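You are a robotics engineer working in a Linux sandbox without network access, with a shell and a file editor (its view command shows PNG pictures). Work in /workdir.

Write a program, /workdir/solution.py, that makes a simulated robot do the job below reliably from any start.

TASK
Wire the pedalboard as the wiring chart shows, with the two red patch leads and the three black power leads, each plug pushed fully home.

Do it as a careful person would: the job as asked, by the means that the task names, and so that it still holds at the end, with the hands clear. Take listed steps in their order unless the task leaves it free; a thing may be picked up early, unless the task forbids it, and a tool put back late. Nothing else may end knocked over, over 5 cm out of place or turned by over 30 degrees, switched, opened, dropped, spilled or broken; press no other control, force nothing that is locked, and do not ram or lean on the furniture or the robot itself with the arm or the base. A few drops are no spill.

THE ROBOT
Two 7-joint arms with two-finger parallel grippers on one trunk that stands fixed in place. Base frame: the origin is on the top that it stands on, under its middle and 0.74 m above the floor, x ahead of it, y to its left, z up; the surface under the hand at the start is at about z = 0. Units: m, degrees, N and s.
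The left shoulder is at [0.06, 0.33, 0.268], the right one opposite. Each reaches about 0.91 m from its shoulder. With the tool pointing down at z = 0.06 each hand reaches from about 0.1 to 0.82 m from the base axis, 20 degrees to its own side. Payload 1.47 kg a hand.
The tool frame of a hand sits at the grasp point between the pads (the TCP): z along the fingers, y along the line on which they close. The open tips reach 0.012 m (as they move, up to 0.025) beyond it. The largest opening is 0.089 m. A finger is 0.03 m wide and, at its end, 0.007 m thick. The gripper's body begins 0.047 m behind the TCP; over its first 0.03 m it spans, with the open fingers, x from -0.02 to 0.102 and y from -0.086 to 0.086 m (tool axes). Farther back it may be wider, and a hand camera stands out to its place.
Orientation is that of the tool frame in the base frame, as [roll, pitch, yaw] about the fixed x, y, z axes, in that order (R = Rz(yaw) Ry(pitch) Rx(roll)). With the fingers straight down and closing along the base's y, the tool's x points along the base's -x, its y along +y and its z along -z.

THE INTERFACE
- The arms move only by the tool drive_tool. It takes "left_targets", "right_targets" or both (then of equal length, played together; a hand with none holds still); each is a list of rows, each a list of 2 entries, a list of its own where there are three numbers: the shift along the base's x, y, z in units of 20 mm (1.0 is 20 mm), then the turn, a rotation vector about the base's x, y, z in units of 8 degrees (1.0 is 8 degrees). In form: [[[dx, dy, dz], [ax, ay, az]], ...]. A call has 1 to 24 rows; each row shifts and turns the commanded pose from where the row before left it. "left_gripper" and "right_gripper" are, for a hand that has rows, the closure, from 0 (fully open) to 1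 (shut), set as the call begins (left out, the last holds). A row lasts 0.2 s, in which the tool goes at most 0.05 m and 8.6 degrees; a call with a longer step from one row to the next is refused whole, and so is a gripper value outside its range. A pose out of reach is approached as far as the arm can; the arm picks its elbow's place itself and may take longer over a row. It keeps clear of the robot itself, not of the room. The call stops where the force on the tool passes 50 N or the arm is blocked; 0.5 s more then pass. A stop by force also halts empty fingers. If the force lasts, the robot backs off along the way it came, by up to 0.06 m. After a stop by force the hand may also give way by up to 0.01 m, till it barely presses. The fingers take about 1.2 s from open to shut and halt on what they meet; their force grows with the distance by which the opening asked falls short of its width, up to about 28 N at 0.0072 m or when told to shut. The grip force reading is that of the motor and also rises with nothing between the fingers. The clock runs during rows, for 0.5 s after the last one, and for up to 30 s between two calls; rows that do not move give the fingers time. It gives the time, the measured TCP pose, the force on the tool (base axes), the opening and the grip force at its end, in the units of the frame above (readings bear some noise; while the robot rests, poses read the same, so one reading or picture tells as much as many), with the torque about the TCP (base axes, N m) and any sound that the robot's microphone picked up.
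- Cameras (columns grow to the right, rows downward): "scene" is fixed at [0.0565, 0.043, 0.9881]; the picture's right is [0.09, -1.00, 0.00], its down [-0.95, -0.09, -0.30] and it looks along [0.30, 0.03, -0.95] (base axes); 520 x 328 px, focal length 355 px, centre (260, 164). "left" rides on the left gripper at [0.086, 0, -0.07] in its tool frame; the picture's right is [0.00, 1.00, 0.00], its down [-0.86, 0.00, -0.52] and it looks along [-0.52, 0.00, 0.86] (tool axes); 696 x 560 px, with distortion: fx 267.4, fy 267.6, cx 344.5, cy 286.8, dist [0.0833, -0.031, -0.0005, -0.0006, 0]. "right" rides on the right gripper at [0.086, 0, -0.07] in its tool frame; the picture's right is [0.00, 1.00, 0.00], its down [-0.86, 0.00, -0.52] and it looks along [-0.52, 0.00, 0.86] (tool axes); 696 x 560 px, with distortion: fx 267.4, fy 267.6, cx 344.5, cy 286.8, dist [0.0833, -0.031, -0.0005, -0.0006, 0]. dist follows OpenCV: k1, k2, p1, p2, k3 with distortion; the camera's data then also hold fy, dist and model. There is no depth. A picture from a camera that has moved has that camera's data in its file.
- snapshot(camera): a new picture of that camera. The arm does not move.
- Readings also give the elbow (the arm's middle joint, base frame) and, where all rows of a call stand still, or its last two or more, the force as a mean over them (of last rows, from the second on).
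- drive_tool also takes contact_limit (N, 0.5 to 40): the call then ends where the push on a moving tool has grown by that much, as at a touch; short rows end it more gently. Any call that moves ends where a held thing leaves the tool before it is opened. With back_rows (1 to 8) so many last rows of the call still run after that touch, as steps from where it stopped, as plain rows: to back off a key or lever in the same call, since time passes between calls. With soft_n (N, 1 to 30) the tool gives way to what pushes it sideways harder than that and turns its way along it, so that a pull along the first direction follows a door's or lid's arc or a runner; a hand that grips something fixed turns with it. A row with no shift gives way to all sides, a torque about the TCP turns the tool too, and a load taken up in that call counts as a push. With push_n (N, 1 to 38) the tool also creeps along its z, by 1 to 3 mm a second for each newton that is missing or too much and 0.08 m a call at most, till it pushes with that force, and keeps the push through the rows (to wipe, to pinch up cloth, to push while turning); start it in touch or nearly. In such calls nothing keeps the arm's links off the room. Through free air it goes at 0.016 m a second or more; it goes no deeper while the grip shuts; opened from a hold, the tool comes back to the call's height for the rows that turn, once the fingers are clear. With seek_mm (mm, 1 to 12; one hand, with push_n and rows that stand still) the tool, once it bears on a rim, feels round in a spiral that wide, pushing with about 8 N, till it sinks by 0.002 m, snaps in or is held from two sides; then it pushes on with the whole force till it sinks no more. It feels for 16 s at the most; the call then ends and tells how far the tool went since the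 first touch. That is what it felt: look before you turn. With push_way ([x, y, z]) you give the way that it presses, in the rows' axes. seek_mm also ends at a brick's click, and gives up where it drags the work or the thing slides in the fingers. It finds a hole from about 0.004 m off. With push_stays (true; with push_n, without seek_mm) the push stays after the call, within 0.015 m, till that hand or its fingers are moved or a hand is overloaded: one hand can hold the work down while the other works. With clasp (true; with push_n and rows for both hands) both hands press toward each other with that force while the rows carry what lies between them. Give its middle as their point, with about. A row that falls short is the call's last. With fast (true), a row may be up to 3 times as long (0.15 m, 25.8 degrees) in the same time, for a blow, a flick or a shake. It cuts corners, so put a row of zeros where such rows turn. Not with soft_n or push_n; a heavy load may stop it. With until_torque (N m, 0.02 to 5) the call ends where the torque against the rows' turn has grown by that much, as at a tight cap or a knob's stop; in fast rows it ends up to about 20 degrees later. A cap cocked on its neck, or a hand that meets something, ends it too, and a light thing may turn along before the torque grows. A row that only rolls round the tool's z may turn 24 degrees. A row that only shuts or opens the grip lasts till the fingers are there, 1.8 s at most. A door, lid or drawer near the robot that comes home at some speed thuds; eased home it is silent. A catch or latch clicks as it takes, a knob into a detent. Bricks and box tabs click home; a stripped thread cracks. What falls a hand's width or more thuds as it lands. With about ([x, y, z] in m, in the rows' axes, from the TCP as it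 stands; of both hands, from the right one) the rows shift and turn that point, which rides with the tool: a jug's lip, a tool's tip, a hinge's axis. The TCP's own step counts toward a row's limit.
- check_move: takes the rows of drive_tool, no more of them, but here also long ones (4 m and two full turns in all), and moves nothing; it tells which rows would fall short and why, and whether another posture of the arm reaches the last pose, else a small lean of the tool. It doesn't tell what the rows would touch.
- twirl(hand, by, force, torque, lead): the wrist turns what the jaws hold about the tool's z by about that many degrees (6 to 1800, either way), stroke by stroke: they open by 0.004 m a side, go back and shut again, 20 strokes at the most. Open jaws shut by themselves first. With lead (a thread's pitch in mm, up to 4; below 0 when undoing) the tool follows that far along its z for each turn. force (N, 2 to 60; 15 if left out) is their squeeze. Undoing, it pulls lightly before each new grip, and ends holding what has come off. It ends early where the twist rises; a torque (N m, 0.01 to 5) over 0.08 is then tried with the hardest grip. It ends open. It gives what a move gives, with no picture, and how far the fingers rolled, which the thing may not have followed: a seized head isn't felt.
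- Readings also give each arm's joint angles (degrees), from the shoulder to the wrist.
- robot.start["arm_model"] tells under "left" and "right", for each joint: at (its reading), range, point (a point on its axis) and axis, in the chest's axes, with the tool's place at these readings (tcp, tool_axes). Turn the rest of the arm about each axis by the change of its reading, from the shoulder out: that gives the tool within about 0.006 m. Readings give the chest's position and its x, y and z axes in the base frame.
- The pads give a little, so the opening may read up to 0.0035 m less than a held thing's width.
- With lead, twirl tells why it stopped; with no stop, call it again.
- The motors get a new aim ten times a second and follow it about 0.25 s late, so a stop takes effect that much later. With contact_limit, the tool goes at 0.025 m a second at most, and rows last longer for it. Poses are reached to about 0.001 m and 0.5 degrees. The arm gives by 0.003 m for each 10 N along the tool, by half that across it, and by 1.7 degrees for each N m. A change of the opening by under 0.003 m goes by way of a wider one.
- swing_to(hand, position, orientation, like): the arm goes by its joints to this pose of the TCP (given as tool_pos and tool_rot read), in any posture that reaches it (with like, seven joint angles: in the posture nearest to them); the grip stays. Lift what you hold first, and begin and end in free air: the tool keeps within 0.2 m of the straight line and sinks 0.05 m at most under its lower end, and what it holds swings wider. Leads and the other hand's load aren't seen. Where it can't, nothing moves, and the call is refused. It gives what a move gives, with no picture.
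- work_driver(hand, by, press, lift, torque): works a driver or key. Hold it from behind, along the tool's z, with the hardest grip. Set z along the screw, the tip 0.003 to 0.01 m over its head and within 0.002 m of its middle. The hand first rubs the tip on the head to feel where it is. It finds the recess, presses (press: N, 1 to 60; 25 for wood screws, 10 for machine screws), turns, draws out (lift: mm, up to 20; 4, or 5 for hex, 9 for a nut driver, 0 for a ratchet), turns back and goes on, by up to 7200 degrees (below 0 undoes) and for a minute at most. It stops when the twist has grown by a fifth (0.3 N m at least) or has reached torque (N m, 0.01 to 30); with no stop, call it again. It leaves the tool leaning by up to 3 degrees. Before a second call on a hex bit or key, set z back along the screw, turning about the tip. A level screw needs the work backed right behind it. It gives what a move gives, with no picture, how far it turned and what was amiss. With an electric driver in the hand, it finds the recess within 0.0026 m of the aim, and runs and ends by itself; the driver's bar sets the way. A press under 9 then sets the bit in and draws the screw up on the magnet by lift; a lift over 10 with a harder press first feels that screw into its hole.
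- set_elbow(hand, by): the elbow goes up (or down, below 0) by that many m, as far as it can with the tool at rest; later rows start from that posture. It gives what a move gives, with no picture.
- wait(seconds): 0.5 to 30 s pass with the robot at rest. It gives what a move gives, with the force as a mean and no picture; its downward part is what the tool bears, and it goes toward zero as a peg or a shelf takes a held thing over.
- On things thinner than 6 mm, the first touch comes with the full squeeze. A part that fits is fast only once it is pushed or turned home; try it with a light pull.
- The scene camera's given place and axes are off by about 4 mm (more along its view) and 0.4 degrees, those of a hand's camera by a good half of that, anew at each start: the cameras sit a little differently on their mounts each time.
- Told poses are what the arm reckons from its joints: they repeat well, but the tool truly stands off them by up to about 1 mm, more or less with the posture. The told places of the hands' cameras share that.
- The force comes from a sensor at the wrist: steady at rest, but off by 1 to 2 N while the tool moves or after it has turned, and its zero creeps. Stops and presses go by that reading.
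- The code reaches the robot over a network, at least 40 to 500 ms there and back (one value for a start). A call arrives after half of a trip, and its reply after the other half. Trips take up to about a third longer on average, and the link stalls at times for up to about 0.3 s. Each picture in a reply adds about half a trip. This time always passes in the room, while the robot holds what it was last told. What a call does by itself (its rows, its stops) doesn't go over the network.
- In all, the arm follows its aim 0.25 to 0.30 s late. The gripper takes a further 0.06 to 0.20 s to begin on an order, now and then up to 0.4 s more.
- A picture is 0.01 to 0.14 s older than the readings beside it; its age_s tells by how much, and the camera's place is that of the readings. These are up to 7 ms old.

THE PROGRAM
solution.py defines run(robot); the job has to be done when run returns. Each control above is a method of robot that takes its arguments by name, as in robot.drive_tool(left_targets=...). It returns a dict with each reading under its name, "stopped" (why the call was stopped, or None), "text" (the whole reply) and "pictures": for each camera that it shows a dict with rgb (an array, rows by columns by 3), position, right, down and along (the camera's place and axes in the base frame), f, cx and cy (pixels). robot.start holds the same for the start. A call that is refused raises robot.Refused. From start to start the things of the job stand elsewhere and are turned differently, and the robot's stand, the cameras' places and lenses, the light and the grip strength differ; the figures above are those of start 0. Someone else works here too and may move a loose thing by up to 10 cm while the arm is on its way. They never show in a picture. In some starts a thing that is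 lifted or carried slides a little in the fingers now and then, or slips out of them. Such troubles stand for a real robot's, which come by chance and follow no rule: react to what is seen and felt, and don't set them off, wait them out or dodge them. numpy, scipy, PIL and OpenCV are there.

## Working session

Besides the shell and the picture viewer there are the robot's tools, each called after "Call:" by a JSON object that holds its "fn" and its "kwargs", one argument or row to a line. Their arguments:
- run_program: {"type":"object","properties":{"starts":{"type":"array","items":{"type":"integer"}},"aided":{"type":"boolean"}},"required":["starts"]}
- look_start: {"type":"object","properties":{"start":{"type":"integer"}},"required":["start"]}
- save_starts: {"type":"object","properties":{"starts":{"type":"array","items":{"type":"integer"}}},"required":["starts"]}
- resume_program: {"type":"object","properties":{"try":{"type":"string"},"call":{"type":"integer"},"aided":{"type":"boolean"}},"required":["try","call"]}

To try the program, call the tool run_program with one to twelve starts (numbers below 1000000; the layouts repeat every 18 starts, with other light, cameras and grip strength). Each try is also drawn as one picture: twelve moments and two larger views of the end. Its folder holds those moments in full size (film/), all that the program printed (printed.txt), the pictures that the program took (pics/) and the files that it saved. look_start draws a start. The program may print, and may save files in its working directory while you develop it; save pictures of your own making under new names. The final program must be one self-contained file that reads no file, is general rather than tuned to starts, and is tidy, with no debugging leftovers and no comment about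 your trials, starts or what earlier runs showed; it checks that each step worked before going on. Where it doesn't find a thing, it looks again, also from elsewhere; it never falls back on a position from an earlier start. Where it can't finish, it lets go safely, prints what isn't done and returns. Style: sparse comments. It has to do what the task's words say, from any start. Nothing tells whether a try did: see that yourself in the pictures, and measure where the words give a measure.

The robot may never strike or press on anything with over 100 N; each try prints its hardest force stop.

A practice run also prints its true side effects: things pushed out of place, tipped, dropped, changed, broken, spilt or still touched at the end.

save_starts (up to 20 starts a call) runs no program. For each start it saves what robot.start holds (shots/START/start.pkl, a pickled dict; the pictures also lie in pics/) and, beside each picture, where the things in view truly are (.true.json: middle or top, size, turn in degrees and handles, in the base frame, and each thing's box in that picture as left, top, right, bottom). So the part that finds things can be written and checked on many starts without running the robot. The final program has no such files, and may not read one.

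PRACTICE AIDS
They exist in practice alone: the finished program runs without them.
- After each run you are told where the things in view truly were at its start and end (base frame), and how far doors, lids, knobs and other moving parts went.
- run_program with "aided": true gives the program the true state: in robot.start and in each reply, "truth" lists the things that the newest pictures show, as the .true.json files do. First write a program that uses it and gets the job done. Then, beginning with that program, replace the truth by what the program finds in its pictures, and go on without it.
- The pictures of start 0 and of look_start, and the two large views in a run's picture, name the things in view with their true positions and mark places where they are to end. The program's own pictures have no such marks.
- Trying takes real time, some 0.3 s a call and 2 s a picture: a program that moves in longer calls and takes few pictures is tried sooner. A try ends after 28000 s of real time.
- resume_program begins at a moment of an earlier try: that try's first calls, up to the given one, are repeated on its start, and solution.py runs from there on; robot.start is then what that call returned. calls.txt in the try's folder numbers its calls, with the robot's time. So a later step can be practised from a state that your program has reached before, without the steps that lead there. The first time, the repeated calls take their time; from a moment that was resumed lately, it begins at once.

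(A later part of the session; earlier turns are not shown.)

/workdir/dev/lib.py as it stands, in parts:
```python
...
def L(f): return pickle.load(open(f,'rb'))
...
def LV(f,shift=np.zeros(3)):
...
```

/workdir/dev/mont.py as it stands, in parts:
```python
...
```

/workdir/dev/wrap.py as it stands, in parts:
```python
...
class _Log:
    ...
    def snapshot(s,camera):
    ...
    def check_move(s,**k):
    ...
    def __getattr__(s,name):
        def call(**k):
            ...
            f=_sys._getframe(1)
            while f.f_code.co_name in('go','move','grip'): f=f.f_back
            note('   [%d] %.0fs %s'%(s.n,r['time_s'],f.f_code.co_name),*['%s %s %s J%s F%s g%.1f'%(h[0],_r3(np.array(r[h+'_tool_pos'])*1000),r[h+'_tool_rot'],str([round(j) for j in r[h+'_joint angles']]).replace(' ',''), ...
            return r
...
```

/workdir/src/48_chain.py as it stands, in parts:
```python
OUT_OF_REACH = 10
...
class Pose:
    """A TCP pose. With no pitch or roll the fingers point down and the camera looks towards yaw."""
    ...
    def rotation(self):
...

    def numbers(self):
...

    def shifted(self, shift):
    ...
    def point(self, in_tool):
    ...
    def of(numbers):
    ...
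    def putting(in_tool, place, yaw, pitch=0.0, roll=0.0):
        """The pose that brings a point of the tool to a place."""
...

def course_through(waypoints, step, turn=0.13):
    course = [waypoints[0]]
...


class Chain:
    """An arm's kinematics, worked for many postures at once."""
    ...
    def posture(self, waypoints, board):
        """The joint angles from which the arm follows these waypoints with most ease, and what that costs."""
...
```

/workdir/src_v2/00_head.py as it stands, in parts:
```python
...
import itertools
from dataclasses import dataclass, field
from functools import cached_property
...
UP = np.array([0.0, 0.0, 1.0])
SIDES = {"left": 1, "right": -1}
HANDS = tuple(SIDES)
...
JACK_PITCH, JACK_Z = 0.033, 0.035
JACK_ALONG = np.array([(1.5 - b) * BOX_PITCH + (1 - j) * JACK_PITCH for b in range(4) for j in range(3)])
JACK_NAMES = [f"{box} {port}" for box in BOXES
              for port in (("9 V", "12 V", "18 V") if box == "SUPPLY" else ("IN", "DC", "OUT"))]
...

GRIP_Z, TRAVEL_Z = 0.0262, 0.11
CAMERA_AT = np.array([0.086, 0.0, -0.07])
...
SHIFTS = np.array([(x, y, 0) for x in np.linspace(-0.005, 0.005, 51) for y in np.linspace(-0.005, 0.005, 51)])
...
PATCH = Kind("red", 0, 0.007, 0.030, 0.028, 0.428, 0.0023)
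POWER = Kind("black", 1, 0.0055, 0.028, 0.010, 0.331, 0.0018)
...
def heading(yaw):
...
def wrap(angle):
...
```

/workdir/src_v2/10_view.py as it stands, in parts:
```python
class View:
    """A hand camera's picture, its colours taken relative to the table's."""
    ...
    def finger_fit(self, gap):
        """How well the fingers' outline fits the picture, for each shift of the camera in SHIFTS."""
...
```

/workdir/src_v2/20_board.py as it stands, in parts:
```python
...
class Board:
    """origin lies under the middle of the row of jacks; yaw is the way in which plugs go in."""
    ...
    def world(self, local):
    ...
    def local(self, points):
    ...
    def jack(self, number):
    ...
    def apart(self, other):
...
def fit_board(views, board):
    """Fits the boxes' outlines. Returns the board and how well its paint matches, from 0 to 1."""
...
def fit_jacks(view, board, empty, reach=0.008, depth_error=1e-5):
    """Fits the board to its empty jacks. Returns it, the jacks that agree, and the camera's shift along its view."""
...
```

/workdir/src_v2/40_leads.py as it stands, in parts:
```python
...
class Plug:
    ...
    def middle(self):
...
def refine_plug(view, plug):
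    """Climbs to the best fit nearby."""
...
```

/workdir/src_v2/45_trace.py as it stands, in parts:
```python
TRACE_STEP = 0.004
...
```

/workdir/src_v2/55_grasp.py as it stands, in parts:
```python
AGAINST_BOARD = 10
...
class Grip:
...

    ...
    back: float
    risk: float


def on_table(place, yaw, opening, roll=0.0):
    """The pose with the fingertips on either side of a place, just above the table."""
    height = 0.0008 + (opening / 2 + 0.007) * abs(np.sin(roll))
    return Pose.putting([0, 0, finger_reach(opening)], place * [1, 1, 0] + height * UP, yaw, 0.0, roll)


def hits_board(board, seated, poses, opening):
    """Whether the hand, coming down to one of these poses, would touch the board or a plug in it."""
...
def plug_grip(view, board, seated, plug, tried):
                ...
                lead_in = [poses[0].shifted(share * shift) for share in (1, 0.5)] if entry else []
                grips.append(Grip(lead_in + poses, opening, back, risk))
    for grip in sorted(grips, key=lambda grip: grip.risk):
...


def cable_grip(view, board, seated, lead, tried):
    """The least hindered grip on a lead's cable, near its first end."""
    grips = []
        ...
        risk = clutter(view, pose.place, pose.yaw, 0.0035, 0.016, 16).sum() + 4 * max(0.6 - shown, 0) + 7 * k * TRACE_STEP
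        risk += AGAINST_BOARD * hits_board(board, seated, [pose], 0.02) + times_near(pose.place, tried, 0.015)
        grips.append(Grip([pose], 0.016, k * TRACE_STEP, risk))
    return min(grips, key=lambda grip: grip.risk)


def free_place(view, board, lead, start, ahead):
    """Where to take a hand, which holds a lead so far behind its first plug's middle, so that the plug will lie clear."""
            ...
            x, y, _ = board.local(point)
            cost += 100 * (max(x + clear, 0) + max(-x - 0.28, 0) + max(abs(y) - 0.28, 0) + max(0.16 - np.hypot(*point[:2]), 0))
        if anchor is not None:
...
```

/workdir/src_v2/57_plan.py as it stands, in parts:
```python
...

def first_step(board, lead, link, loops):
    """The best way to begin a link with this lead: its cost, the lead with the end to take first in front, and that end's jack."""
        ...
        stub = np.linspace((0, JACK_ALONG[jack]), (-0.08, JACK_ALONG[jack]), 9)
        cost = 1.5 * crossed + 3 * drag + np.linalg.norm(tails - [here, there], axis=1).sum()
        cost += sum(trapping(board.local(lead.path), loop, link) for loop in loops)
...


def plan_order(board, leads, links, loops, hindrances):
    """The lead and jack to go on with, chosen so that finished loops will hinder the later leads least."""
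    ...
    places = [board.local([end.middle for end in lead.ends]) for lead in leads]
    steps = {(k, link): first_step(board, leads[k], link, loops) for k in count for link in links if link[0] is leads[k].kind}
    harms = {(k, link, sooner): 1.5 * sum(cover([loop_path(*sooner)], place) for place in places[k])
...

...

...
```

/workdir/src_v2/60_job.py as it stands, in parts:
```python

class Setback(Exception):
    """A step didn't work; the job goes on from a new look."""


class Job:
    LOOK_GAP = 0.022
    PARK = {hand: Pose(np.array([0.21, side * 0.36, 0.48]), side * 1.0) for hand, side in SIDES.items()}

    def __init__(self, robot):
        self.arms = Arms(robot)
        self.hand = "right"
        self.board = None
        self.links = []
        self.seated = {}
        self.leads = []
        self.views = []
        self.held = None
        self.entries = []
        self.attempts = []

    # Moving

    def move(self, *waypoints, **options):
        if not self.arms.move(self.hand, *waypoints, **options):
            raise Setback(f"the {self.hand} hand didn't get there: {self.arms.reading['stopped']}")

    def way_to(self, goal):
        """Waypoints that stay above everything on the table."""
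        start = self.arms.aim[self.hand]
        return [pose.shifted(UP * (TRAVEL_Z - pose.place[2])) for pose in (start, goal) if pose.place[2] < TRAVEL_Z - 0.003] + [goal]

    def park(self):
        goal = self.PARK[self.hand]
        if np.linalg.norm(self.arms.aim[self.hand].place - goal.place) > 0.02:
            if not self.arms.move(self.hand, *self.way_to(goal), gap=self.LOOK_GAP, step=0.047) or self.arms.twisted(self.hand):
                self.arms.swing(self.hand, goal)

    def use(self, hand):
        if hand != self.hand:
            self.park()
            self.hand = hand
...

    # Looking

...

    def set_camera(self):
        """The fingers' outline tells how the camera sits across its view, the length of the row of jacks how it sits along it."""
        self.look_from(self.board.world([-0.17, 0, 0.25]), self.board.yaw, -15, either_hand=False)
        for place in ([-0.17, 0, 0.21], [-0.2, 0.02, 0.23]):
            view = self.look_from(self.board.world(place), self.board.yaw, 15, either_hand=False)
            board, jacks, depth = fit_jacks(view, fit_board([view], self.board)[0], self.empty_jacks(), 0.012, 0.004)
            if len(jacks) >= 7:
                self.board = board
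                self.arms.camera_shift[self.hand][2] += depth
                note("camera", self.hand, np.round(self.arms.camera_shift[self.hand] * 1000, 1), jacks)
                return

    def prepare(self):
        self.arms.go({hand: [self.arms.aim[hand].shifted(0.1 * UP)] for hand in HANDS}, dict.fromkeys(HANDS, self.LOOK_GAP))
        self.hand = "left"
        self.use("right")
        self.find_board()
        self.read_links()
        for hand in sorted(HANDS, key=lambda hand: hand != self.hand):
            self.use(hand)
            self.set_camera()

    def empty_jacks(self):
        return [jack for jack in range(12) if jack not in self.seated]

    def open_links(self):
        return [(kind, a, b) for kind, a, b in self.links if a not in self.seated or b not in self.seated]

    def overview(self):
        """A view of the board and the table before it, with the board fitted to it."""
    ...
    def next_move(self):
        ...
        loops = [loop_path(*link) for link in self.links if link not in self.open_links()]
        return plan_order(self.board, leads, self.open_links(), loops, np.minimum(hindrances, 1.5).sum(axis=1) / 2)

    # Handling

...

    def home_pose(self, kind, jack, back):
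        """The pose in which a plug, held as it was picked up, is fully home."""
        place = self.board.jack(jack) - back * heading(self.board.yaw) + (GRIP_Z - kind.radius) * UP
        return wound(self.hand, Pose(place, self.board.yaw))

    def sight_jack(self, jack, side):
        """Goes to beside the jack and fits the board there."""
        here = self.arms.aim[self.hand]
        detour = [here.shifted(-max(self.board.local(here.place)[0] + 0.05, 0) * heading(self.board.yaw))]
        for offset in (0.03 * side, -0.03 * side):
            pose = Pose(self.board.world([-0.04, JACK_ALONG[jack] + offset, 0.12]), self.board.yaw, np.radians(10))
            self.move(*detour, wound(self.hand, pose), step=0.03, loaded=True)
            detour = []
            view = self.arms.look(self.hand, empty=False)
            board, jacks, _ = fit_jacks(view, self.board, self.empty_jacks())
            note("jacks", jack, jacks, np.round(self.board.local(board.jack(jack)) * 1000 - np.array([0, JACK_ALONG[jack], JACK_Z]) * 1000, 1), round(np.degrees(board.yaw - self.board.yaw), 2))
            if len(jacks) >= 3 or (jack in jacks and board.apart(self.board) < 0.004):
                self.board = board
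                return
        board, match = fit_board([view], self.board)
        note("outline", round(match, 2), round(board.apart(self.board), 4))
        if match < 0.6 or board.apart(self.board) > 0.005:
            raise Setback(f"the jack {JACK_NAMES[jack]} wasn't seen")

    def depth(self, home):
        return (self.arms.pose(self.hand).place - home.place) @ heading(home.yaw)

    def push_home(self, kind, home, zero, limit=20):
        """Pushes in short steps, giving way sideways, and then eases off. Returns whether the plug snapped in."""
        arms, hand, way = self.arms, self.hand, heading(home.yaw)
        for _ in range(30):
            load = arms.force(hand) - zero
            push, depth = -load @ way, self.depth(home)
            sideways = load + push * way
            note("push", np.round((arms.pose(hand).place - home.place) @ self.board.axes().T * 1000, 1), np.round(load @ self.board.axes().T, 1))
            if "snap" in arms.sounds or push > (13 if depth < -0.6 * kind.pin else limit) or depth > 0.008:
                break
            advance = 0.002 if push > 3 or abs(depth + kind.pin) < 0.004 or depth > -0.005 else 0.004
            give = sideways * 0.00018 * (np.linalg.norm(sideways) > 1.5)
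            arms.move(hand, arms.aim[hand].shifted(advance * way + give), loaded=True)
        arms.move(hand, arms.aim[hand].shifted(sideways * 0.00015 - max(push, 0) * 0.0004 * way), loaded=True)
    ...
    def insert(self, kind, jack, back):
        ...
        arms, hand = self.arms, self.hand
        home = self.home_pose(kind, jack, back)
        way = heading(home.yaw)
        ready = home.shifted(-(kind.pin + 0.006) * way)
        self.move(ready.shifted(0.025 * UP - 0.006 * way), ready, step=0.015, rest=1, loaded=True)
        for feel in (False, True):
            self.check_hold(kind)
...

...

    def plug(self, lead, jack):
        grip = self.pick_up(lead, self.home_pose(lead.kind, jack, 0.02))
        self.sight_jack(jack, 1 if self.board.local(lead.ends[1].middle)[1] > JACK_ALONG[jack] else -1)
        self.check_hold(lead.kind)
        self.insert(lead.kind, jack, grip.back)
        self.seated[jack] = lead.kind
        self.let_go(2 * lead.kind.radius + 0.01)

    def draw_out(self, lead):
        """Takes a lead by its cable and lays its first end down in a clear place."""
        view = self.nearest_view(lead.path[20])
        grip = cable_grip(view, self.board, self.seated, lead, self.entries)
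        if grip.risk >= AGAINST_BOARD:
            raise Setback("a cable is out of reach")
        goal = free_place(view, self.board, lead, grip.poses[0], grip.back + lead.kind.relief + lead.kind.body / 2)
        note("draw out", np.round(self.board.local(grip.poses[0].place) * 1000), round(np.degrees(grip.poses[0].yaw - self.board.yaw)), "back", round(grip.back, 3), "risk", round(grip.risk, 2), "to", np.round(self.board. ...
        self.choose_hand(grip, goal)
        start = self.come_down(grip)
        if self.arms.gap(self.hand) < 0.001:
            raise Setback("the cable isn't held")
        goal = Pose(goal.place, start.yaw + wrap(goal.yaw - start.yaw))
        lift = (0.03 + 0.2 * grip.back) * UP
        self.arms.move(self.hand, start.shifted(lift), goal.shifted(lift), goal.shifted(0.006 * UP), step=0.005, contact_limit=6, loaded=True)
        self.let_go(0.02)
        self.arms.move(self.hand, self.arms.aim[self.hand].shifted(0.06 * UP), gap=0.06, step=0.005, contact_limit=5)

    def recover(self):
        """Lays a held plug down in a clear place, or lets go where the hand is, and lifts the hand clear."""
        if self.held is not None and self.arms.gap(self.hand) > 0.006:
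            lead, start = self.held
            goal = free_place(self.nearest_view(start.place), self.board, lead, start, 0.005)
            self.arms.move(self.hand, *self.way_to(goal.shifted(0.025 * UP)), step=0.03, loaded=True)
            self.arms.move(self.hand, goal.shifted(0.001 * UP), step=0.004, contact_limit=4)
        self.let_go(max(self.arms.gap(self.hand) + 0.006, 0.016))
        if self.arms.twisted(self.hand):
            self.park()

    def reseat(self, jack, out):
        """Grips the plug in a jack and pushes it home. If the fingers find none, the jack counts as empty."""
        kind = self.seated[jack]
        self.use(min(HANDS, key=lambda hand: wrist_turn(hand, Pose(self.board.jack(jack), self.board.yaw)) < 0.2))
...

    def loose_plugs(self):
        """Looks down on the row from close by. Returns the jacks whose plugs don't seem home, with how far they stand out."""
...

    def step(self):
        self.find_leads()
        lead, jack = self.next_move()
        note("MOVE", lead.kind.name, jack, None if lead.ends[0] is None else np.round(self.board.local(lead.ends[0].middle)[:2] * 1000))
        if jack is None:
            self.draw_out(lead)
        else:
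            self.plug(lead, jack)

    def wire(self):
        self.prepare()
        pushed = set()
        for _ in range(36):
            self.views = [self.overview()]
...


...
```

```bash
cd /workdir && cat > src/50_arms.py <<'E'
class Arms:
    """Moves the hands through waypoints and keeps track of what they were told."""
    FULL_GAP = 0.0888

    def __init__(self, robot):
        self.robot = robot
        self.reading = robot.start
        self.sounds = ""
        self.chains = {hand: Chain(robot.start, hand) for hand in HANDS}
        self.aim = {hand: self._measured(hand, 0.0) for hand in HANDS}
        self.camera_shift = {hand: np.zeros(3) for hand in HANDS}

    def _measured(self, hand, near):
        turned = Rotation.from_euler("xyz", self.reading[f"{hand}_tool_rot"], degrees=True)
        yaw, pitch, roll = (turned * Rotation.from_euler("y", -np.pi)).as_euler("ZYX")
        return Pose(np.array(self.reading[f"{hand}_tool_pos"], float), near + wrap(yaw - near), -pitch, roll)

    def pose(self, hand):
        return self._measured(hand, self.aim[hand].yaw)

    def force(self, hand):
        return np.array(self.reading[f"{hand}_wrist_force"], float)

    def gap(self, hand):
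        return self.reading[f"{hand}_finger_gap"]

    @staticmethod
    def _rows(course):
        return [[((b.place - a.place) / 0.02).tolist(),
                 ((b.rotation() * a.rotation().inv()).as_rotvec(degrees=True) / 8).tolist()]
                for a, b in zip(course, course[1:])]

    def can_follow(self, hand, waypoints):
        rows = self._rows(course_through([self.aim[hand], *waypoints], 0.4, 1.0))
        return "fall short" not in self.robot.check_move(**{f"{hand}_targets": rows[:24]})["text"]

    def move(self, hand, *waypoints, gap=None, step=0.04, rest=0, loaded=False, **options):
        """Plays waypoints. Returns False if the hand was stopped or fell short."""
        course = course_through([self.aim[hand], *waypoints], step) + [waypoints[-1]] * rest
        if gap is not None:
            options[f"{hand}_gripper"] = float(np.clip(1 - gap / self.FULL_GAP, 0, 1))
        for first in range(0, len(course) - 1, 24):
            part = course[first:first + 25]
            self.reading = self.robot.drive_tool(**{f"{hand}_targets": self._rows(part)}, **options)
            self.sounds += " ".join(line for line in self.reading["text"].splitlines() if line.startswith("heard"))
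            error = self._measured(hand, part[-1].yaw).numbers() - part[-1].numbers()
            failed = self.reading["stopped"] or np.linalg.norm(error / [1, 1, 1, 8, 8, 8]) > 0.008
            # Under load the hand gives way while its command stands; a free hand's command goes on from near where it is.
            share = 1 if failed or "push_n" in options else 0 if loaded else 0.3
            self.aim[hand] = Pose.of(part[-1].numbers() + share * error)
            if failed:
                return False
        return True

    def grip(self, hand, gap):
        return self.move(hand, self.aim[hand], gap=gap, loaded=True)

    def swing(self, hand, pose, joints):
        try:
            self.reading = self.robot.swing_to(hand=hand, position=pose.place.tolist(), like=np.degrees(joints).tolist(),
                                               orientation=pose.rotation().as_euler("xyz", degrees=True).tolist())
        except self.robot.Refused as refusal:
            note("REFUSED", hand, np.round(pose.numbers(), 2), np.degrees(joints).round(), refusal)
            return False
        self.aim[hand] = self._measured(hand, pose.yaw)
        if abs(np.degrees(joints) - self.reading[f"{hand}_joint angles"]).max() > 4: note("POSTURE", np.degrees(joints).round(), self.reading[f"{hand}_joint angles"])
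        return not self.reading["stopped"]

    def look(self, hand):
        return View(self.robot.snapshot(camera=hand)["pictures"][hand], self.gap(hand), self.camera_shift[hand])


E
python - <<'E'
import re
s=open('/workdir/src/60_job.py').read()
a=s.index('class Setback'); b=s.index('    # Looking')
s=s[:a]+'''class Setback(Exception):
    """A step didn't work; the job goes on from a new look."""


class OutOfReach(Setback):
    pass


def at_height(pose, height):
    return pose.shifted((height - pose.place[2]) * UP)


class Job:
    LOOK_GAP = 0.022
    PARK = {hand: Pose(np.array([0.23, side * 0.31, 0.52]), side * 0.5) for hand, side in SIDES.items()}

    def __init__(self, robot):
        self.arms = Arms(robot)
        self.hand = "left"
        self.board = None
        self.links = []
        self.seated = {}
        self.leads = []
        self.views = []
        self.held = None
        self.entries = []
        self.attempts = []

    # Moving

    def move(self, *waypoints, **options):
        if not self.arms.move(self.hand, *waypoints, **options):
            raise Setback(f"the {self.hand} hand didn't get there: {self.arms.reading['stopped']}")

    def swing(self, pose, joints):
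        here = self.arms.aim[self.hand]
        if here.place[2] < SWING_Z - 0.02:
            self.move(at_height(here, SWING_Z), gap=self.LOOK_GAP)
        return self.arms.swing(self.hand, pose, joints)

    def park(self):
        goal = self.PARK[self.hand]
        if np.linalg.norm(self.arms.aim[self.hand].place - goal.place) > 0.02:
            self.swing(goal, self.arms.chains[self.hand].posture([goal], None)[0])

    def use(self, hand):
        if hand != self.hand:
            self.park()
            self.hand = hand

    def options(self, ways, hands):
        """Each (hand, joint angles, way) with which one of these ways can be followed, the easiest first."""
        found = []
        for hand, (rank, way) in itertools.product(hands, enumerate(ways)):
            joints, cost = self.arms.chains[hand].posture(way, self.board)
            if cost < OUT_OF_REACH:
                found.append((cost + 0.3 * abs(way[-1].yaw - way[0].yaw) + 0.3 * (hand != self.hand) + 0.1 * rank, hand, joints, way))
        if len(ways[0]) > 1: note("options", [(round(c, 2), h, np.degrees(j).round().astype(int).tolist(), round(np.degrees(w[-1].yaw - w[0].yaw))) for c, h, j, w in found])
        return [option[1:] for option in sorted(found, key=lambda option: option[0])]

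    def begin(self, ways, hands=HANDS):
        """Swings a hand to the start of one of these ways, in a posture from which it can follow the rest."""
        for hand, joints, way in self.options(ways, hands):
            self.use(hand)
            if self.swing(way[0], joints) and (len(way) == 1 or self.arms.can_follow(hand, way)):
                return
        raise OutOfReach("a place is out of reach")

    def look_from(self, place, yaw, pitch, hands=HANDS, turns=(0, 0.25, -0.25)):
        self.begin([[Pose.putting(CAMERA_AT, np.array(place), yaw + turn, np.radians(pitch))] for turn in turns], hands)
        return self.arms.look(self.hand)

'''+s[b:]
a=s.index('    def set_camera'); b=s.index('    def empty_jacks')
s=s[:a]+'''    def set_camera(self):
        """The fingers' outline tells how the camera sits across its view, the length of the row of jacks how it sits along it."""
        hand, shift, fits = self.hand, self.arms.camera_shift[self.hand], np.zeros(len(SHIFTS))
        for place in ([-0.21, 0.05, 0.23], [-0.19, -0.05, 0.23], [-0.24, 0, 0.25], [-0.17, 0.1, 0.23]):
            fit = self.look_from(self.board.world(place), self.board.yaw, -20, [hand]).finger_fit(self.arms.gap(hand))
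            fits += fit * max(fit.max() - 0.2, 0)
            note("fingers", hand, np.round(SHIFTS[np.argmax(fit), :2] * 1000, 1), round(float(fit.max()), 2))
            if fits.max() > 0.17:
                break
        shift[:] = SHIFTS[np.argmax(fits)] * (fits.max() > 0)
        for place in ([-0.17, 0, 0.23], [-0.2, 0.02, 0.25]):
            view = self.look_from(self.board.world(place), self.board.yaw, 15, [hand])
            board, jacks, depth = fit_jacks(view, fit_board([view], self.board)[0], self.empty_jacks(), 0.012, 0.004)
            if len(jacks) >= 7:
                self.board, shift[2] = board, depth
                note("camera", self.hand, np.round(self.arms.camera_shift[self.hand] * 1000, 1), jacks)
                return

    def prepare(self):
        for hand in HANDS:
            self.arms.grip(hand, self.LOOK_GAP)
        self.use("right")
        self.find_board()
        self.read_links()
        for hand in sorted(HANDS, key=lambda hand: hand != self.hand):
            self.use(hand)
            self.set_camera()

'''+s[b:]
a=s.index('    # Handling'); b=s.index('    def depth(self')
s=s[:a]+'''    def home_pose(self, kind, jack, back):
        """The pose in which a plug, held as it was picked up, is fully home."""
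        return Pose(self.board.jack(jack) - back * heading(self.board.yaw) + (GRIP_Z - kind.radius) * UP, self.board.yaw)

    def sight_pose(self, jack, side):
        return Pose(self.board.world([-0.02, JACK_ALONG[jack] + 0.03 * side, 0.13]), self.board.yaw, np.radians(10))

    def way_up(self, pose, tilt):
        """Up and out in front of the board. Rising backward with the pin down sheds a cable that lies on it."""
        back = -0.012 * heading(pose.yaw)
        lifted = at_height(pose, TRAVEL_Z).shifted(2 * back).turned(pitch=-tilt)
        clear = lifted.shifted(-max(self.board.local(lifted.place)[0] + 0.05, 0) * heading(self.board.yaw))
        return [pose.shifted(0.04 * UP + back), lifted, clear]

    def way_in(self, kind, jack, back):
        """From the sight of a jack down to where the pin stands just before it."""
        ready = self.home_pose(kind, jack, back + kind.pin + 0.006)
        above = ready.shifted(-0.006 * heading(ready.yaw))
        return [at_height(above, TRAVEL_Z), above.shifted(0.02 * UP), ready]

    def ways_to_jack(self, grip, kind, jack, side):
        grips = [grip.turned(turn) for turn in (0, 2 * np.pi, -2 * np.pi) if abs(grip.poses[0].yaw + turn - self.board.yaw) < 3.7]
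        return [[*grip.way_down(), *self.way_up(grip.poses[-1], grip.tilt), self.sight_pose(jack, side),
                 *self.way_in(kind, jack, grip.back), self.home_pose(kind, jack, 0.01)] for grip in grips]

    # Handling

    def come_down(self, grip):
        """Sets the fingers down, slides them into place and shuts them. Returns the pose they shut in."""
        first, *others = grip.turned(np.pi * round((self.arms.aim[self.hand].yaw - grip.poses[0].yaw) / np.pi)).poses
        self.entries.append(first.place)
        self.move(first.shifted(0.02 * UP), gap=grip.opening, step=0.03)
        self.arms.move(self.hand, first, step=0.004, contact_limit=4)
        if self.arms.pose(self.hand).place[2] > first.place[2] + 0.0014:
            raise Setback("a finger came down on something")
        if others:
            self.move(*others, step=0.005, contact_limit=8)
        self.arms.grip(self.hand, 0.0)
        return self.arms.pose(self.hand)

    def look_closely(self, plug):
        """The grip on a plug, as it looks from straight above."""
        view = self.look_from(plug.middle * [1, 1, 0] + 0.23 * UP, plug.yaw, 0, [self.hand], (0, 0.8, -0.8, 1.6, -1.6, 2.4, -2.4))
        near = [p for p in find_plugs(view, self.board, plug.kind, plug.middle, (0.03, 0.03)) + [refine_plug(view, plug)]
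                if np.linalg.norm(p.middle - plug.middle) < 0.009 and abs(wrap(p.yaw - plug.yaw)) < 0.3 and p.score > 0.3]
        if not near:
            raise Setback("the plug has moved")
        seen = max(near, key=lambda p: p.score)
        grip = self.grip_for(seen, view)
        if grip.risk >= AGAINST_BOARD:
            raise Setback("the plug lies against the board")
        note("hover", np.round((seen.middle - plug.middle) * 1000, 1), round(np.degrees(wrap(seen.yaw - plug.yaw)), 1), round(seen.score, 2), "back", grip.back, "open", grip.opening, "entry", round(1000 * (grip.poses[0].place - grip.poses[-1].place) @ heading(seen.yaw)), "roll", round(np.degrees(grip.poses[0].roll)), "risk", round(grip.risk, 2), "tilt", grip.tilt)
        return grip

    def pick_up(self, lead, jack, side):
        """Lifts a lead's first plug with a hand that can also take it to the jack. Returns the grip."""
        plug = lead.ends[0]
        self.attempts.append(plug.middle)
        options = self.options(self.ways_to_jack(self.grip_for(plug), lead.kind, jack, side), HANDS)
        if not options:
            raise OutOfReach("a plug is out of reach")
        self.use(options[0][0])
        grip = self.look_closely(plug)
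        self.begin(self.ways_to_jack(grip, lead.kind, jack, side))
        pose = self.come_down(grip)
        self.check_hold(plug.kind)
        self.held = lead, pose
        self.move(*self.way_up(pose, grip.tilt), step=0.02, loaded=True)
        self.check_hold(plug.kind)
        return grip

    def holds(self, kind):
        return abs(self.arms.gap(self.hand) - 2 * kind.radius) < 0.0018

    def check_hold(self, kind):
        if not self.holds(kind):
            raise Setback("the plug isn't held")

    def sight_jack(self, jack, side):
        """Goes to above the jack, a little to one side, and fits the board there."""
        for offset in (side, -side):
            self.move(self.sight_pose(jack, offset), step=0.03, loaded=True)
            board, jacks, _ = fit_jacks(self.arms.look(self.hand), self.board, self.empty_jacks())
            note("jacks", jack, jacks, np.round(self.board.local(board.jack(jack)) * 1000 - np.array([0, JACK_ALONG[jack], JACK_Z]) * 1000, 1), round(np.degrees(board.yaw - self.board.yaw), 2))
            if len(jacks) >= 3 or ((jack in jacks or len(jacks) == 2) and board.apart(self.board) < 0.005):
                self.board = board
                return
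        raise Setback(f"the jack {JACK_NAMES[jack]} wasn't seen")

'''+s[b:]
s=s.replace('''        home = self.home_pose(kind, jack, back)
        way = heading(home.yaw)
        ready = home.shifted(-(kind.pin + 0.006) * way)
        self.move(ready.shifted(0.025 * UP - 0.006 * way), ready, step=0.015, rest=1, loaded=True)
''','''        home, way = self.home_pose(kind, jack, back), heading(self.board.yaw)
        *approach, ready = self.way_in(kind, jack, back)
        self.move(*approach, ready, step=0.02, rest=1, loaded=True)
''')
a=s.index('    def plug(self'); b=s.index('    def loose_plugs')
s=s[:a]+'''    def plug(self, lead, jack):
        side = 1 if self.board.local(lead.ends[1].middle)[1] > JACK_ALONG[jack] else -1
        grip = self.pick_up(lead, jack, side)
        self.sight_jack(jack, side)
        self.check_hold(lead.kind)
        self.insert(lead.kind, jack, grip.back)
        self.seated[jack] = lead.kind
        self.let_go(2 * lead.kind.radius + 0.01)

    def draw_out(self, lead):
        """Takes a lead by its cable and lays its first end down in a clear place."""
        view = self.nearest_view(lead.path[20])
        for grip in cable_grips(view, self.board, self.seated, lead, self.entries):
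            start = grip.poses[0]
            goal = free_place(view, self.board, lead, start, grip.back + lead.kind.relief + lead.kind.body / 2)
            lift = (0.03 + 0.2 * grip.back) * UP
            way = [start.shifted(lift), goal.shifted(lift), goal.shifted(0.006 * UP)]
            try:
                self.begin([[pose.turned(turn) for pose in grip.way_down() + way] for turn in (0, np.pi)])
                break
            except OutOfReach:
                self.entries.append(start.place)
        else:
            raise Setback("a cable is out of reach")
        note("draw out", np.round(self.board.local(grip.poses[0].place) * 1000), round(np.degrees(grip.poses[0].yaw - self.board.yaw)), "back", round(grip.back, 3), "risk", round(grip.risk, 2), "to", np.round(self.board.local(goal.place) * 1000), round(np.degrees(goal.yaw - self.board.yaw)))
        turn = self.come_down(grip).yaw - start.yaw
        if self.arms.gap(self.hand) < 0.001:
            raise Setback("the cable isn't held")
        self.arms.move(self.hand, *(pose.turned(turn) for pose in way), step=0.005, contact_limit=6, loaded=True)
        self.let_go(0.02)
        self.arms.move(self.hand, self.arms.aim[self.hand].shifted(0.06 * UP), gap=0.06, step=0.005, contact_limit=5)

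    def recover(self):
        """Lays a held plug down in a clear place, or lets go where the hand is, and lifts the hand clear."""
        here = self.arms.aim[self.hand]
        if self.held is not None and self.arms.gap(self.hand) > 0.006:
            lead, start = self.held
            goal = free_place(self.nearest_view(start.place), self.board, lead, start, 0.005)
            self.arms.move(self.hand, at_height(here, TRAVEL_Z), at_height(goal, TRAVEL_Z), goal.shifted(0.025 * UP), step=0.03, loaded=True)
            self.arms.move(self.hand, goal.shifted(0.001 * UP), step=0.004, contact_limit=4)
        if self.held is not None or here.place[2] < SWING_Z - 0.02:
            self.let_go(max(self.arms.gap(self.hand) + 0.006, 0.016))

    def reseat(self, jack, out):
        """Grips the plug in a jack and pushes it home. If the fingers find none, the jack counts as empty."""
        kind, side = self.seated[jack], -np.sign(JACK_ALONG[jack])
        self.begin([[at_height(self.sight_pose(jack, side), SWING_Z), self.home_pose(kind, jack, 0.021)]])
        self.sight_jack(jack, side)
        home = self.home_pose(kind, jack, 0.021)
        start = home.shifted(-out * heading(home.yaw))
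        self.move(at_height(start, TRAVEL_Z), start.shifted(0.025 * UP), gap=2 * kind.radius + 0.01)
        self.move(start, step=0.004, contact_limit=5)
        self.arms.grip(self.hand, 0.0)
        self.arms.sounds = ""
        if self.arms.gap(self.hand) < 0.006:
            del self.seated[jack]
        else:
            self.push_home(kind, home, self.arms.force(self.hand), 14)
        self.let_go(2 * kind.radius + 0.01)

'''+s[b:]
s=s.replace('''        if jack is None:
            self.draw_out(lead)
        else:
            self.plug(lead, jack)
''','''        if jack is not None:
            try:
                return self.plug(lead, jack)
            except OutOfReach:
                pass
        self.draw_out(lead)
''')
open('/workdir/src/60_job.py','w').write(s)

s=open('/workdir/src/00_head.py').read()
s=s.replace('GRIP_Z, TRAVEL_Z = 0.0262, 0.11','GRIP_Z, TRAVEL_Z, SWING_Z = 0.0262, 0.11, 0.16')
s=s.replace('from dataclasses import dataclass, field','from dataclasses import dataclass, replace')
open('/workdir/src/00_head.py','w').write(s)

s=open('/workdir/src/55_grasp.py').read()
s=s.replace('''    risk: float

''','''    risk: float
    tilt: float = 0.0

    def turned(self, yaw):
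        return replace(self, poses=[pose.turned(yaw) for pose in self.poses])

    def way_down(self):
        return [at_height(self.poses[0], SWING_Z), *self.poses]

''',1)
s=s.replace('''                grips.append(Grip(lead_in + poses, opening, back, risk))''','''                grips.append(Grip(lead_in + poses, opening, back, risk, 0.4 * (lane[130:175].sum() > 0.7)))''')
s=s.replace('''def cable_grip(view, board, seated, lead, tried):
    """The least hindered grip on a lead's cable, near its first end."""''','''def cable_grips(view, board, seated, lead, tried):
    """Some grips on a lead's cable near its first end, the least hindered first."""''')
s=s.replace('''        risk += AGAINST_BOARD * hits_board(board, seated, [pose], 0.02) + times_near(pose.place, tried, 0.015)
        grips.append(Grip([pose], 0.016, k * TRACE_STEP, risk))
    return min(grips, key=lambda grip: grip.risk)
''','''        if not hits_board(board, seated, [pose], 0.02):
            grips.append(Grip([pose], 0.016, k * TRACE_STEP, risk))
    for _ in range(min(len(grips), 6)):
        yield min(grips, key=lambda grip: grip.risk + times_near(grip.poses[0].place, tried, 0.015))
''')
s=s.replace('''max(abs(y) - 0.28, 0) + max(0.16 - np.hypot(*point[:2]), 0))''','''max(abs(y) - 0.28, 0) + cramped(point))''')
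s=s.replace('''def free_place(''','''def cramped(place):
    """By how much a place is too near the trunk or a shoulder to be worked at with ease."""
    return max(0.17 - np.hypot(*place[:2]), 0.27 - np.hypot(place[0] - 0.06, abs(place[1]) - 0.33), 0)


def free_place(''')
open('/workdir/src/55_grasp.py','w').write(s)

s=open('/workdir/src/60_job.py').read()
t='''def at_height(pose, height):
    return pose.shifted((height - pose.place[2]) * UP)


'''
s=s.replace(t,'')
open('/workdir/src/60_job.py','w').write(s)
s=open('/workdir/src/48_chain.py').read()
s=s.replace('def course_through',t+'def course_through')
open('/workdir/src/48_chain.py','w').write(s)
E
sed -i "s/while f.f_code.co_name in('go','move','grip'): f=f.f_back/while f.f_code.co_name in('go','move','grip','swing','begin','look_from','<listcomp>'): f=f.f_back/" dev/wrap.py
sed -i "s/note('   \[%d\] %.0fs %s'%(s.n,r\['time_s'\],f.f_code.co_name)/note('   [%d] %.1fs %s%s'%(s.n,r['time_s'],f.f_code.co_name,'~' if name=='swing_to' else '')/" dev/wrap.py
grep -n "note('   \[%d\] %" dev/wrap.py; sh dev/build.sh
cat > /tmp/reach.py <<'E'
exec(open('/workdir/dev/lib.py').read())
np.set_printoptions(suppress=True,linewidth=200)
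class R: pass
for f in sorted(glob.glob('runs/005_start*/p006*')):
    lay=int(f.split('start')[1].split('/')[0])%18
    v=LV(f); t=[t for t in v.p['truth'] if t['name']=='pedalboard'][0]; yaw=np.radians(t['yaw']+90)
    B=Board((np.array(t['centre'])-0.057*heading(yaw))*[1,1,0],yaw); B=fit_board([v],B)[0]
    r=R(); r.start=L('shots/%d/start.pkl'%lay)
    J=Job(r); J.board=B; J.views=[v]
    J.links=[(POWER,1,6),(POWER,4,8),(POWER,7,10),(PATCH,2,9),(PATCH,3,11)]
    J.look_from=lambda *a,**k: v
    n=note; note=lambda *a:None
    J.find_leads(); out=[]; t=time.time()
    for l in J.leads:
        for e in l.ends:
            if e is None: continue
            g=J.grip_for(e)
            if not g.poses: out.append('B'); continue
            loc=B.local(e.middle); jack={PATCH:(2,11),POWER:(1,10)}[l.kind][int(loc[1]<0)]
            ways=J.ways_to_jack(g,l.kind,jack,1)
            cs=[(J.arms.chains[h].posture(w,B)[1],h[0],round(np.degrees(w[-1].yaw-w[0].yaw))) for h in HANDS for w in ways]
            c=min(cs,key=lambda c:c[0]+0.3*abs(np.radians(c[2])))
            out.append('%s%.1f(%d)'%(c[1],c[0],c[2]) if c[0]<10 else 'X%s%d'%((e.middle[:2]*1000).round(),np.degrees(e.yaw)))
    note=n; print(lay,' '.join(out),'%.1fs'%(time.time()-t))
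E
python /tmp/reach.py
```

```text
35:            note('   [%d] %.1fs %s%s'%(s.n,r['time_s'],f.f_code.co_name,'~' if name=='swing_to' else ''),*['%s %s %s J%s F%s g%.1f'%(h[0],_r3(np.array(r[h+'_tool_pos'])*1000),r[h+'_tool_rot'],str([round(j) for j in r[h+'_joint angles']]).replace(' ',''),r[h+'_wrist_force'],r[h+'_finger_gap']*1000) for h in hs],' | '.join(ex)[:300])
1 r0.3(98) l1.1(-82) r0.2(100) l0.1(-96) r0.4(91) X[175. 255.]96 l0.1(-72) r0.0(92) l0.3(-102) r0.0(77) 1.1s
2 r0.3(95) l0.0(-86) X[ 241. -245.]-92 l0.9(-85) X[ 205. -223.]-96 l0.8(-84) r0.1(105) l0.0(-82) l0.2(-82) r0.0(97) 2.2s
3 r0.9(90) l0.8(-133) l0.1(-88) r0.2(92) X[235. 273.]102 r0.1(83) r1.6(94) l1.2(-88) r0.0(87) l0.3(-93) 1.5s
5 r0.2(90) l0.0(-97) l0.2(-102) r0.0(79) X[217. 229.]90 r0.7(90) l0.3(-91) r0.2(89) r0.1(85) r0.5(166) 1.5s
6 r0.5(93) l0.8(-86) l0.1(-102) r0.3(78) l0.7(-94) r1.6(87) l0.0(-89) r0.4(96) l0.0(-99) B 1.3s
7 r0.9(75) l1.2(-106) r0.0(86) l0.5(-94) r0.4(112) l0.8(-90) r0.5(117) l0.7(-93) l0.8(-98) r0.0(73) 1.1s
9 l0.7(-94) r0.6(86) r0.0(83) l0.3(-97) l0.5(-91) r0.3(89) X[ 246. -266.]-87 l0.4(-95) l0.5(-83) r0.1(97) 1.6s
11 X[196. 317.]98 r0.2(85) r0.4(96) l0.1(-84) r0.8(83) l1.5(-98) r0.0(89) l0.1(-96) X[403. 271.]87 r0.0(95) 1.9s
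12 r0.8(91) X[457. 356.]43 r0.2(-87) r1.3(92) X[456. 304.]45 X[194.  36.]-134 r0.3(-90) r0.1(90) X[354. 394.]53 X[124.  97.]-127 1.4s
14 r0.5(89) l1.6(-90) l0.3(-106) r0.3(93) r0.1(89) l0.1(-89) X[198. 194.]93 r1.4(92) r0.4(77) l0.1(-99) 1.7s
15 r0.1(96) l0.0(-85) l0.7(-83) X[ 212. -261.]-95 X[208. 210.]89 X[ 199. -164.]-92 r0.1(94) l0.4(-87) r0.4(87) 1.4s
16 X[246. 288.]86 r0.5(91) l0.1(-89) r0.2(92) r0.3(79) l0.8(-82) l0.1(-50) r0.1(89) r0.1(93) l0.5(-83) 1.3s
```

```bash
cd /workdir && cat > /tmp/k2.py <<'E'
exec(open('/workdir/dev/lib.py').read())
np.set_printoptions(suppress=True,linewidth=200)
class R: pass
r=R(); r.start=L('shots/12/start.pkl'); J=Job(r); B=J.board=Board(np.array([.357,.057,0]),np.radians(-44))
for h in HANDS:
  for jack in range(12):
    w=[J.sight_pose(jack,-np.sign(JACK_ALONG[jack])),*J.way_in(PATCH,jack,.019),J.home_pose(PATCH,jack,.01)]
    q,c=J.arms.chains[h].posture(w,B); q2,c2=J.arms.chains[h].posture(w[-1:],B); q3,c3=J.arms.chains[h].posture(w[:1],B)
    print(h[0],jack,np.degrees(q).round(),round(c,2),'home',np.degrees(q2).round(),round(c2,2),'sight',round(c3,2))
E
python /tmp/k2.py
```

```text
l 0 [ 16.  -5.   0. 143.   8.  33. 146.] 0.01 home [ 15.  13.   0. 133.  -0.  34. 151.] 0.0 sight 0.0
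l 1 [ 21.  -8.   0. 146.   7.  33. 151.] 0.01 home [ 19.  11.   0. 136.  -0.  33. 155.] 0.0 sight 0.0
l 2 [ 26. -10.   0. 148.   6.  32. 157.] 0.01 home [ 23.   9.   0. 139.  -0.  32. 159.] 0.0 sight 0.0
l 3 [ 33. -13.  -0. 151.   4.  32. 166.] 0.47 home [ 64.   8. -34. 142.   8.  32. 160.] 0.19 sight 0.14
l 4 [ 24. -14.  14. 152.   8.  32. 168.] 1.07 home [ 86.   9. -51. 143.  13.  32. 161.] 0.29 sight 0.3
l 5 [ 102.  -26.  -60.  150.  -37.   39. -153.] 1.25 home [106.  12. -65. 144.  21.  33. 160.] 0.4 sight 0.39
l 6 [-17. -26.  60. 150.  38.  39. 150.] 0.98 home [ -22.   12.   66.  144.  -21.   33. -163.] 0.57 sight 0.38
l 7 [-12. -26.  61. 150.  37.  39. 156.] 1.43 home [ -13.   11.   63.  144.  -19.   33. -159.] 0.38 sight 0.38
l 8 [  52.  -13.    0.  152.   -3.   32. -170.] 0.81 home [   4.    9.   50.  143.  -14.   32. -158.] 0.29 sight 0.21
l 9 [  57.  -11.    3.  150.   -4.   32. -161.] 0.07 home [  62.    8.    0.  140.   -0.   32. -162.] 0.09 sight 0.0
l 10 [  64.   -9.   -0.  148.   -6.   32. -155.] 0.01 home [  66.    9.    0.  138.   -0.   32. -158.] 0.0 sight 0.0
l 11 [  69.   -7.   -0.  145.   -8.   33. -149.] 0.32 home [  70.   12.    0.  135.   -0.   33. -154.] 0.0 sight 0.0
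r 0 [ 56.  46.  -1.  66. -10.  70. -77.] 0.03 home [ 51.  58.  -0.  58.   0.  64. -85.] 0.0 sight 0.01
r 1 [ 58.  38.  -2.  79.  -9.  65. -76.] 0.03 home [ 52.  49.  -0.  74.   0.  57. -84.] 0.0 sight 0.01
r 2 [ 59.  32.  -2.  90. -10.  61. -75.] 0.03 home [ 52.  42.  -0.  86.   0.  52. -84.] 0.0 sight 0.01
r 3 [ 60.  23.  -2. 104. -11.  56. -73.] 0.03 home [ 52.  33.   0. 101.   0.  46. -84.] 0.0 sight 0.01
r 4 [ 60.  17.  -2. 112. -11.  54. -71.] 0.02 home [ 53.  28.   0. 110.   0.  42. -83.] 0.0 sight 0.01
r 5 [ 61.  11.  -2. 120. -12.  52. -70.] 0.02 home [ 53.  23.   0. 118.   0.  39. -83.] 0.0 sight 0.01
r 6 [ 60.  13.  -2. 117. -12.  52. -70.] 0.02 home [ 54.  15.   0. 129.   0.  35. -82.] 0.0 sight 0.0
r 7 [ 61.   8.  -2. 125. -12.  51. -69.] 0.01 home [ 55.  11.   0. 137.   0.  33. -81.] 0.0 sight 0.01
r 8 [ 62.   2.  -1. 131. -13.  49. -67.] 0.01 home [ 55.   6.   0. 143.   0.  31. -81.] 0.0 sight 0.01
r 9 [ 59.  -6.   3. 141. -12.  49. -66.] 0.02 home [ 57.  -2.   0. 153.   0.  29. -79.] 0.0 sight 0.0
r 10 [ 60. -12.   4. 147. -12.  49. -65.] 0.02 home [ 58.  -8.   0. 159.   0.  28. -78.] 0.0 sight 0.0
r 11 [ 61. -19.   4. 153. -11.  49. -64.] 0.03 home [ 59. -14.   0. 166.   0.  29. -77.] 0.0 sight 0.0
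```

```bash
cd /workdir && python - <<'E'
s=open('src/55_grasp.py').read()
s=s.replace('''    """By how much a place is too near the trunk or a shoulder to be worked at with ease."""
    return max(0.17 - np.hypot(*place[:2]), 0.27 - np.hypot(place[0] - 0.06, abs(place[1]) - 0.33), 0)
''','''    """By how much a place is too near the robot, or too far from it, for both arms to work there."""
    near, far = (np.hypot(place[0] - 0.06, abs(place[1]) + offset) for offset in (-0.33, 0.33))
    return max(0.17 - np.hypot(*place[:2]), 0.27 - near, far - 0.68, 0)
''')
open('src/55_grasp.py','w').write(s)
s=open('src/57_plan.py').read()
s=s.replace('def first_step(board, lead, link, loops):','''def is_barred(plug, jack, barred):
    return times_near(plug.middle, [place for place, goal in barred if goal == jack], 0.01) > 0


def first_step(board, lead, link, loops, barred):''')
s=s.replace("cost = 1.5 * crossed + 3 * drag +","cost = 1.5 * crossed + 1.2 * is_barred(way.ends[0], jack, barred) + 3 * drag +")
s=s.replace("def plan_order(board, leads, links, loops, hindrances):","def plan_order(board, leads, links, loops, hindrances, barred):")
s=s.replace("first_step(board, leads[k], link, loops)","first_step(board, leads[k], link, loops, barred)")
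open('src/57_plan.py','w').write(s)
s=open('src/60_job.py').read()
s=s.replace("np.minimum(hindrances, 1.5).sum(axis=1) / 2)","np.minimum(hindrances, 1.5).sum(axis=1) / 2, self.barred)")
s=s.replace("        self.attempts = []\n","        self.attempts = []\n        self.barred = []\n")
a=s.index('    def step(self)'); b=s.index('    def wire')
s=s[:a]+'''    def step(self):
        self.find_leads()
        while True:
            lead, jack = self.next_move()
            note("MOVE", lead.kind.name, jack, None if lead.ends[0] is None else np.round(self.board.local(lead.ends[0].middle)[:2] * 1000))
            if jack is None or is_barred(lead.ends[0], jack, self.barred):
                return self.draw_out(lead)
            try:
                return self.plug(lead, jack)
            except OutOfReach:
                self.barred.append((lead.ends[0].middle, jack))

'''+s[b:]
s=s.replace('''        self.attempts.append(plug.middle)
        options =''','''        options =''').replace('''        self.use(options[0][0])
''','''        self.use(options[0][0])
        self.attempts.append(plug.middle)
''')
open('src/60_job.py','w').write(s)
E
sh dev/build.sh
```

```text
(no output)
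```

Call:
{"fn": "run_program", "kwargs": {
  "starts": [21,30],
  "aided": true
}}

```text
start 21: the program ran to its end; ended at 466 s after 342 calls; force stops 0; side effects: none; picture: runs/009_start21/film.png
truly, at the start (base frame, m): red patch lead middle [0.346, -0.011, 0.003]; patch plug middle [0.34, 0.231, 0.007], turned 9.0 degrees; patch plug middle [0.351, -0.253, 0.007], turned 175.0 degrees; red patch lead middle [0.266, -0.087, 0.004]; patch plug middle [0.158, 0.12, 0.007], turned 37.0 degrees; patch plug middle [0.297, -0.324, 0.007], turned -177.0 degrees; black power lead middle [0.386, -0.089, 0.002]; power plug middle [0.364, 0.096, 0.005], turned -174.0 degrees; power plug middle [0.407, -0.275, 0.005], turned 7.0 degrees; black power lead middle [0.276, 0.086, 0.002]; power plug middle [0.24, 0.269, 0.005], turned -169.0 degrees; power plug middle [0.31, -0.098, 0.005], turned 11.0 degrees; black power lead middle [0.218, -0.016, 0.002]; power plug middle [0.218, 0.171, 0.005], turned -180.0 degrees; power plug middle [0.222, -0.203, 0.005], turned 1.0 degrees; pedalboard middle [0.495, 0.025, 0.039], turned -87.0 degrees
truly, at the end (base frame, m): red patch lead middle [0.322, 0.016, 0.017]; patch plug middle [0.425, 0.16, 0.034], turned -69.0 degrees; patch plug middle [0.442, -0.118, 0.034], turned -88.0 degrees; red patch lead middle [0.33, -0.042, 0.018]; patch plug middle [0.428, 0.111, 0.034], turned 94.0 degrees; patch plug middle [0.446, -0.183, 0.034], turned -97.0 degrees; black power lead middle [0.333, -0.009, 0.015]; power plug middle [0.42, 0.077, 0.034], turned -86.0 degrees; power plug middle [0.429, -0.069, 0.034], turned 97.0 degrees; black power lead middle [0.33, 0.083, 0.018]; power plug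 middle [0.412, 0.192, 0.034], turned -80.0 degrees; power plug middle [0.424, -0.003, 0.034], turned 98.0 degrees; black power lead middle [0.332, -0.101, 0.02]; power plug middle [0.426, -0.036, 0.034], turned -99.0 degrees; power plug middle [0.433, -0.151, 0.034], turned -85.0 degrees

start 30: the program ran to its end; ended at 909 s after 498 calls; force stops 0; side effects: none; picture: runs/009_start30/film.png
truly, at the start (base frame, m): red patch lead middle [0.263, 0.08, 0.003]; patch plug middle [0.439, 0.247, 0.007], turned -38.0 degrees; patch plug middle [0.087, -0.086, 0.007], turned 126.0 degrees; red patch lead middle [0.29, 0.191, 0.003]; patch plug middle [0.461, 0.362, 0.007], turned -35.0 degrees; patch plug middle [0.117, 0.021, 0.007], turned 120.0 degrees; black power lead middle [0.327, 0.078, 0.002]; power plug middle [0.456, 0.213, 0.005], turned 136.0 degrees; power plug middle [0.198, -0.057, 0.005], turned -43.0 degrees; black power lead middle [0.325, 0.173, 0.002]; power plug middle [0.456, 0.307, 0.005], turned 135.0 degrees; power plug middle [0.196, 0.039, 0.005], turned -44.0 degrees; black power lead middle [0.238, 0.248, 0.002]; power plug middle [0.353, 0.395, 0.005], turned 142.0 degrees; power plug middle [0.125, 0.099, 0.005], turned -37.0 degrees; wiring chart middle [0.558, -0.097, 0.191], turned -133.0 degrees
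truly, at the end (base frame, m): red patch lead middle [0.239, 0.094, 0.015]; patch plug middle [0.417, 0.124, 0.034], turned 40.0 degrees; patch plug middle [0.21, -0.087, 0.034], turned -137.0 degrees; red patch lead middle [0.274, 0.137, 0.017]; patch plug middle [0.451, 0.159, 0.034], turned -133.0 degrees; patch plug middle [0.257, -0.04, 0.034], turned -137.0 degrees; black power lead middle [0.329, 0.147, 0.028]; power plug middle [0.466, 0.189, 0.034], turned -124.0 degrees; power plug middle [0.33, 0.049, 0.034], turned -133.0 degrees; black power lead middle [0.268, 0.124, 0.019]; power plug middle [0.387, 0.107, 0.034], turned -134.0 degrees; power plug middle [0.283, 0.003, 0.034], turned -138.0 degrees; black power lead middle [0.241, 0.07, 0.021]; power plug middle [0.306, 0.027, 0.034], turned 29.0 degrees; power plug middle [0.226, -0.056, 0.034], turned -147.0 degrees
Trying again: a finger came down on something
Trying again: a finger came down on something
Trying again: a finger came down on something
Trying again: the jack SUPPLY 18 V wasn't seen
```

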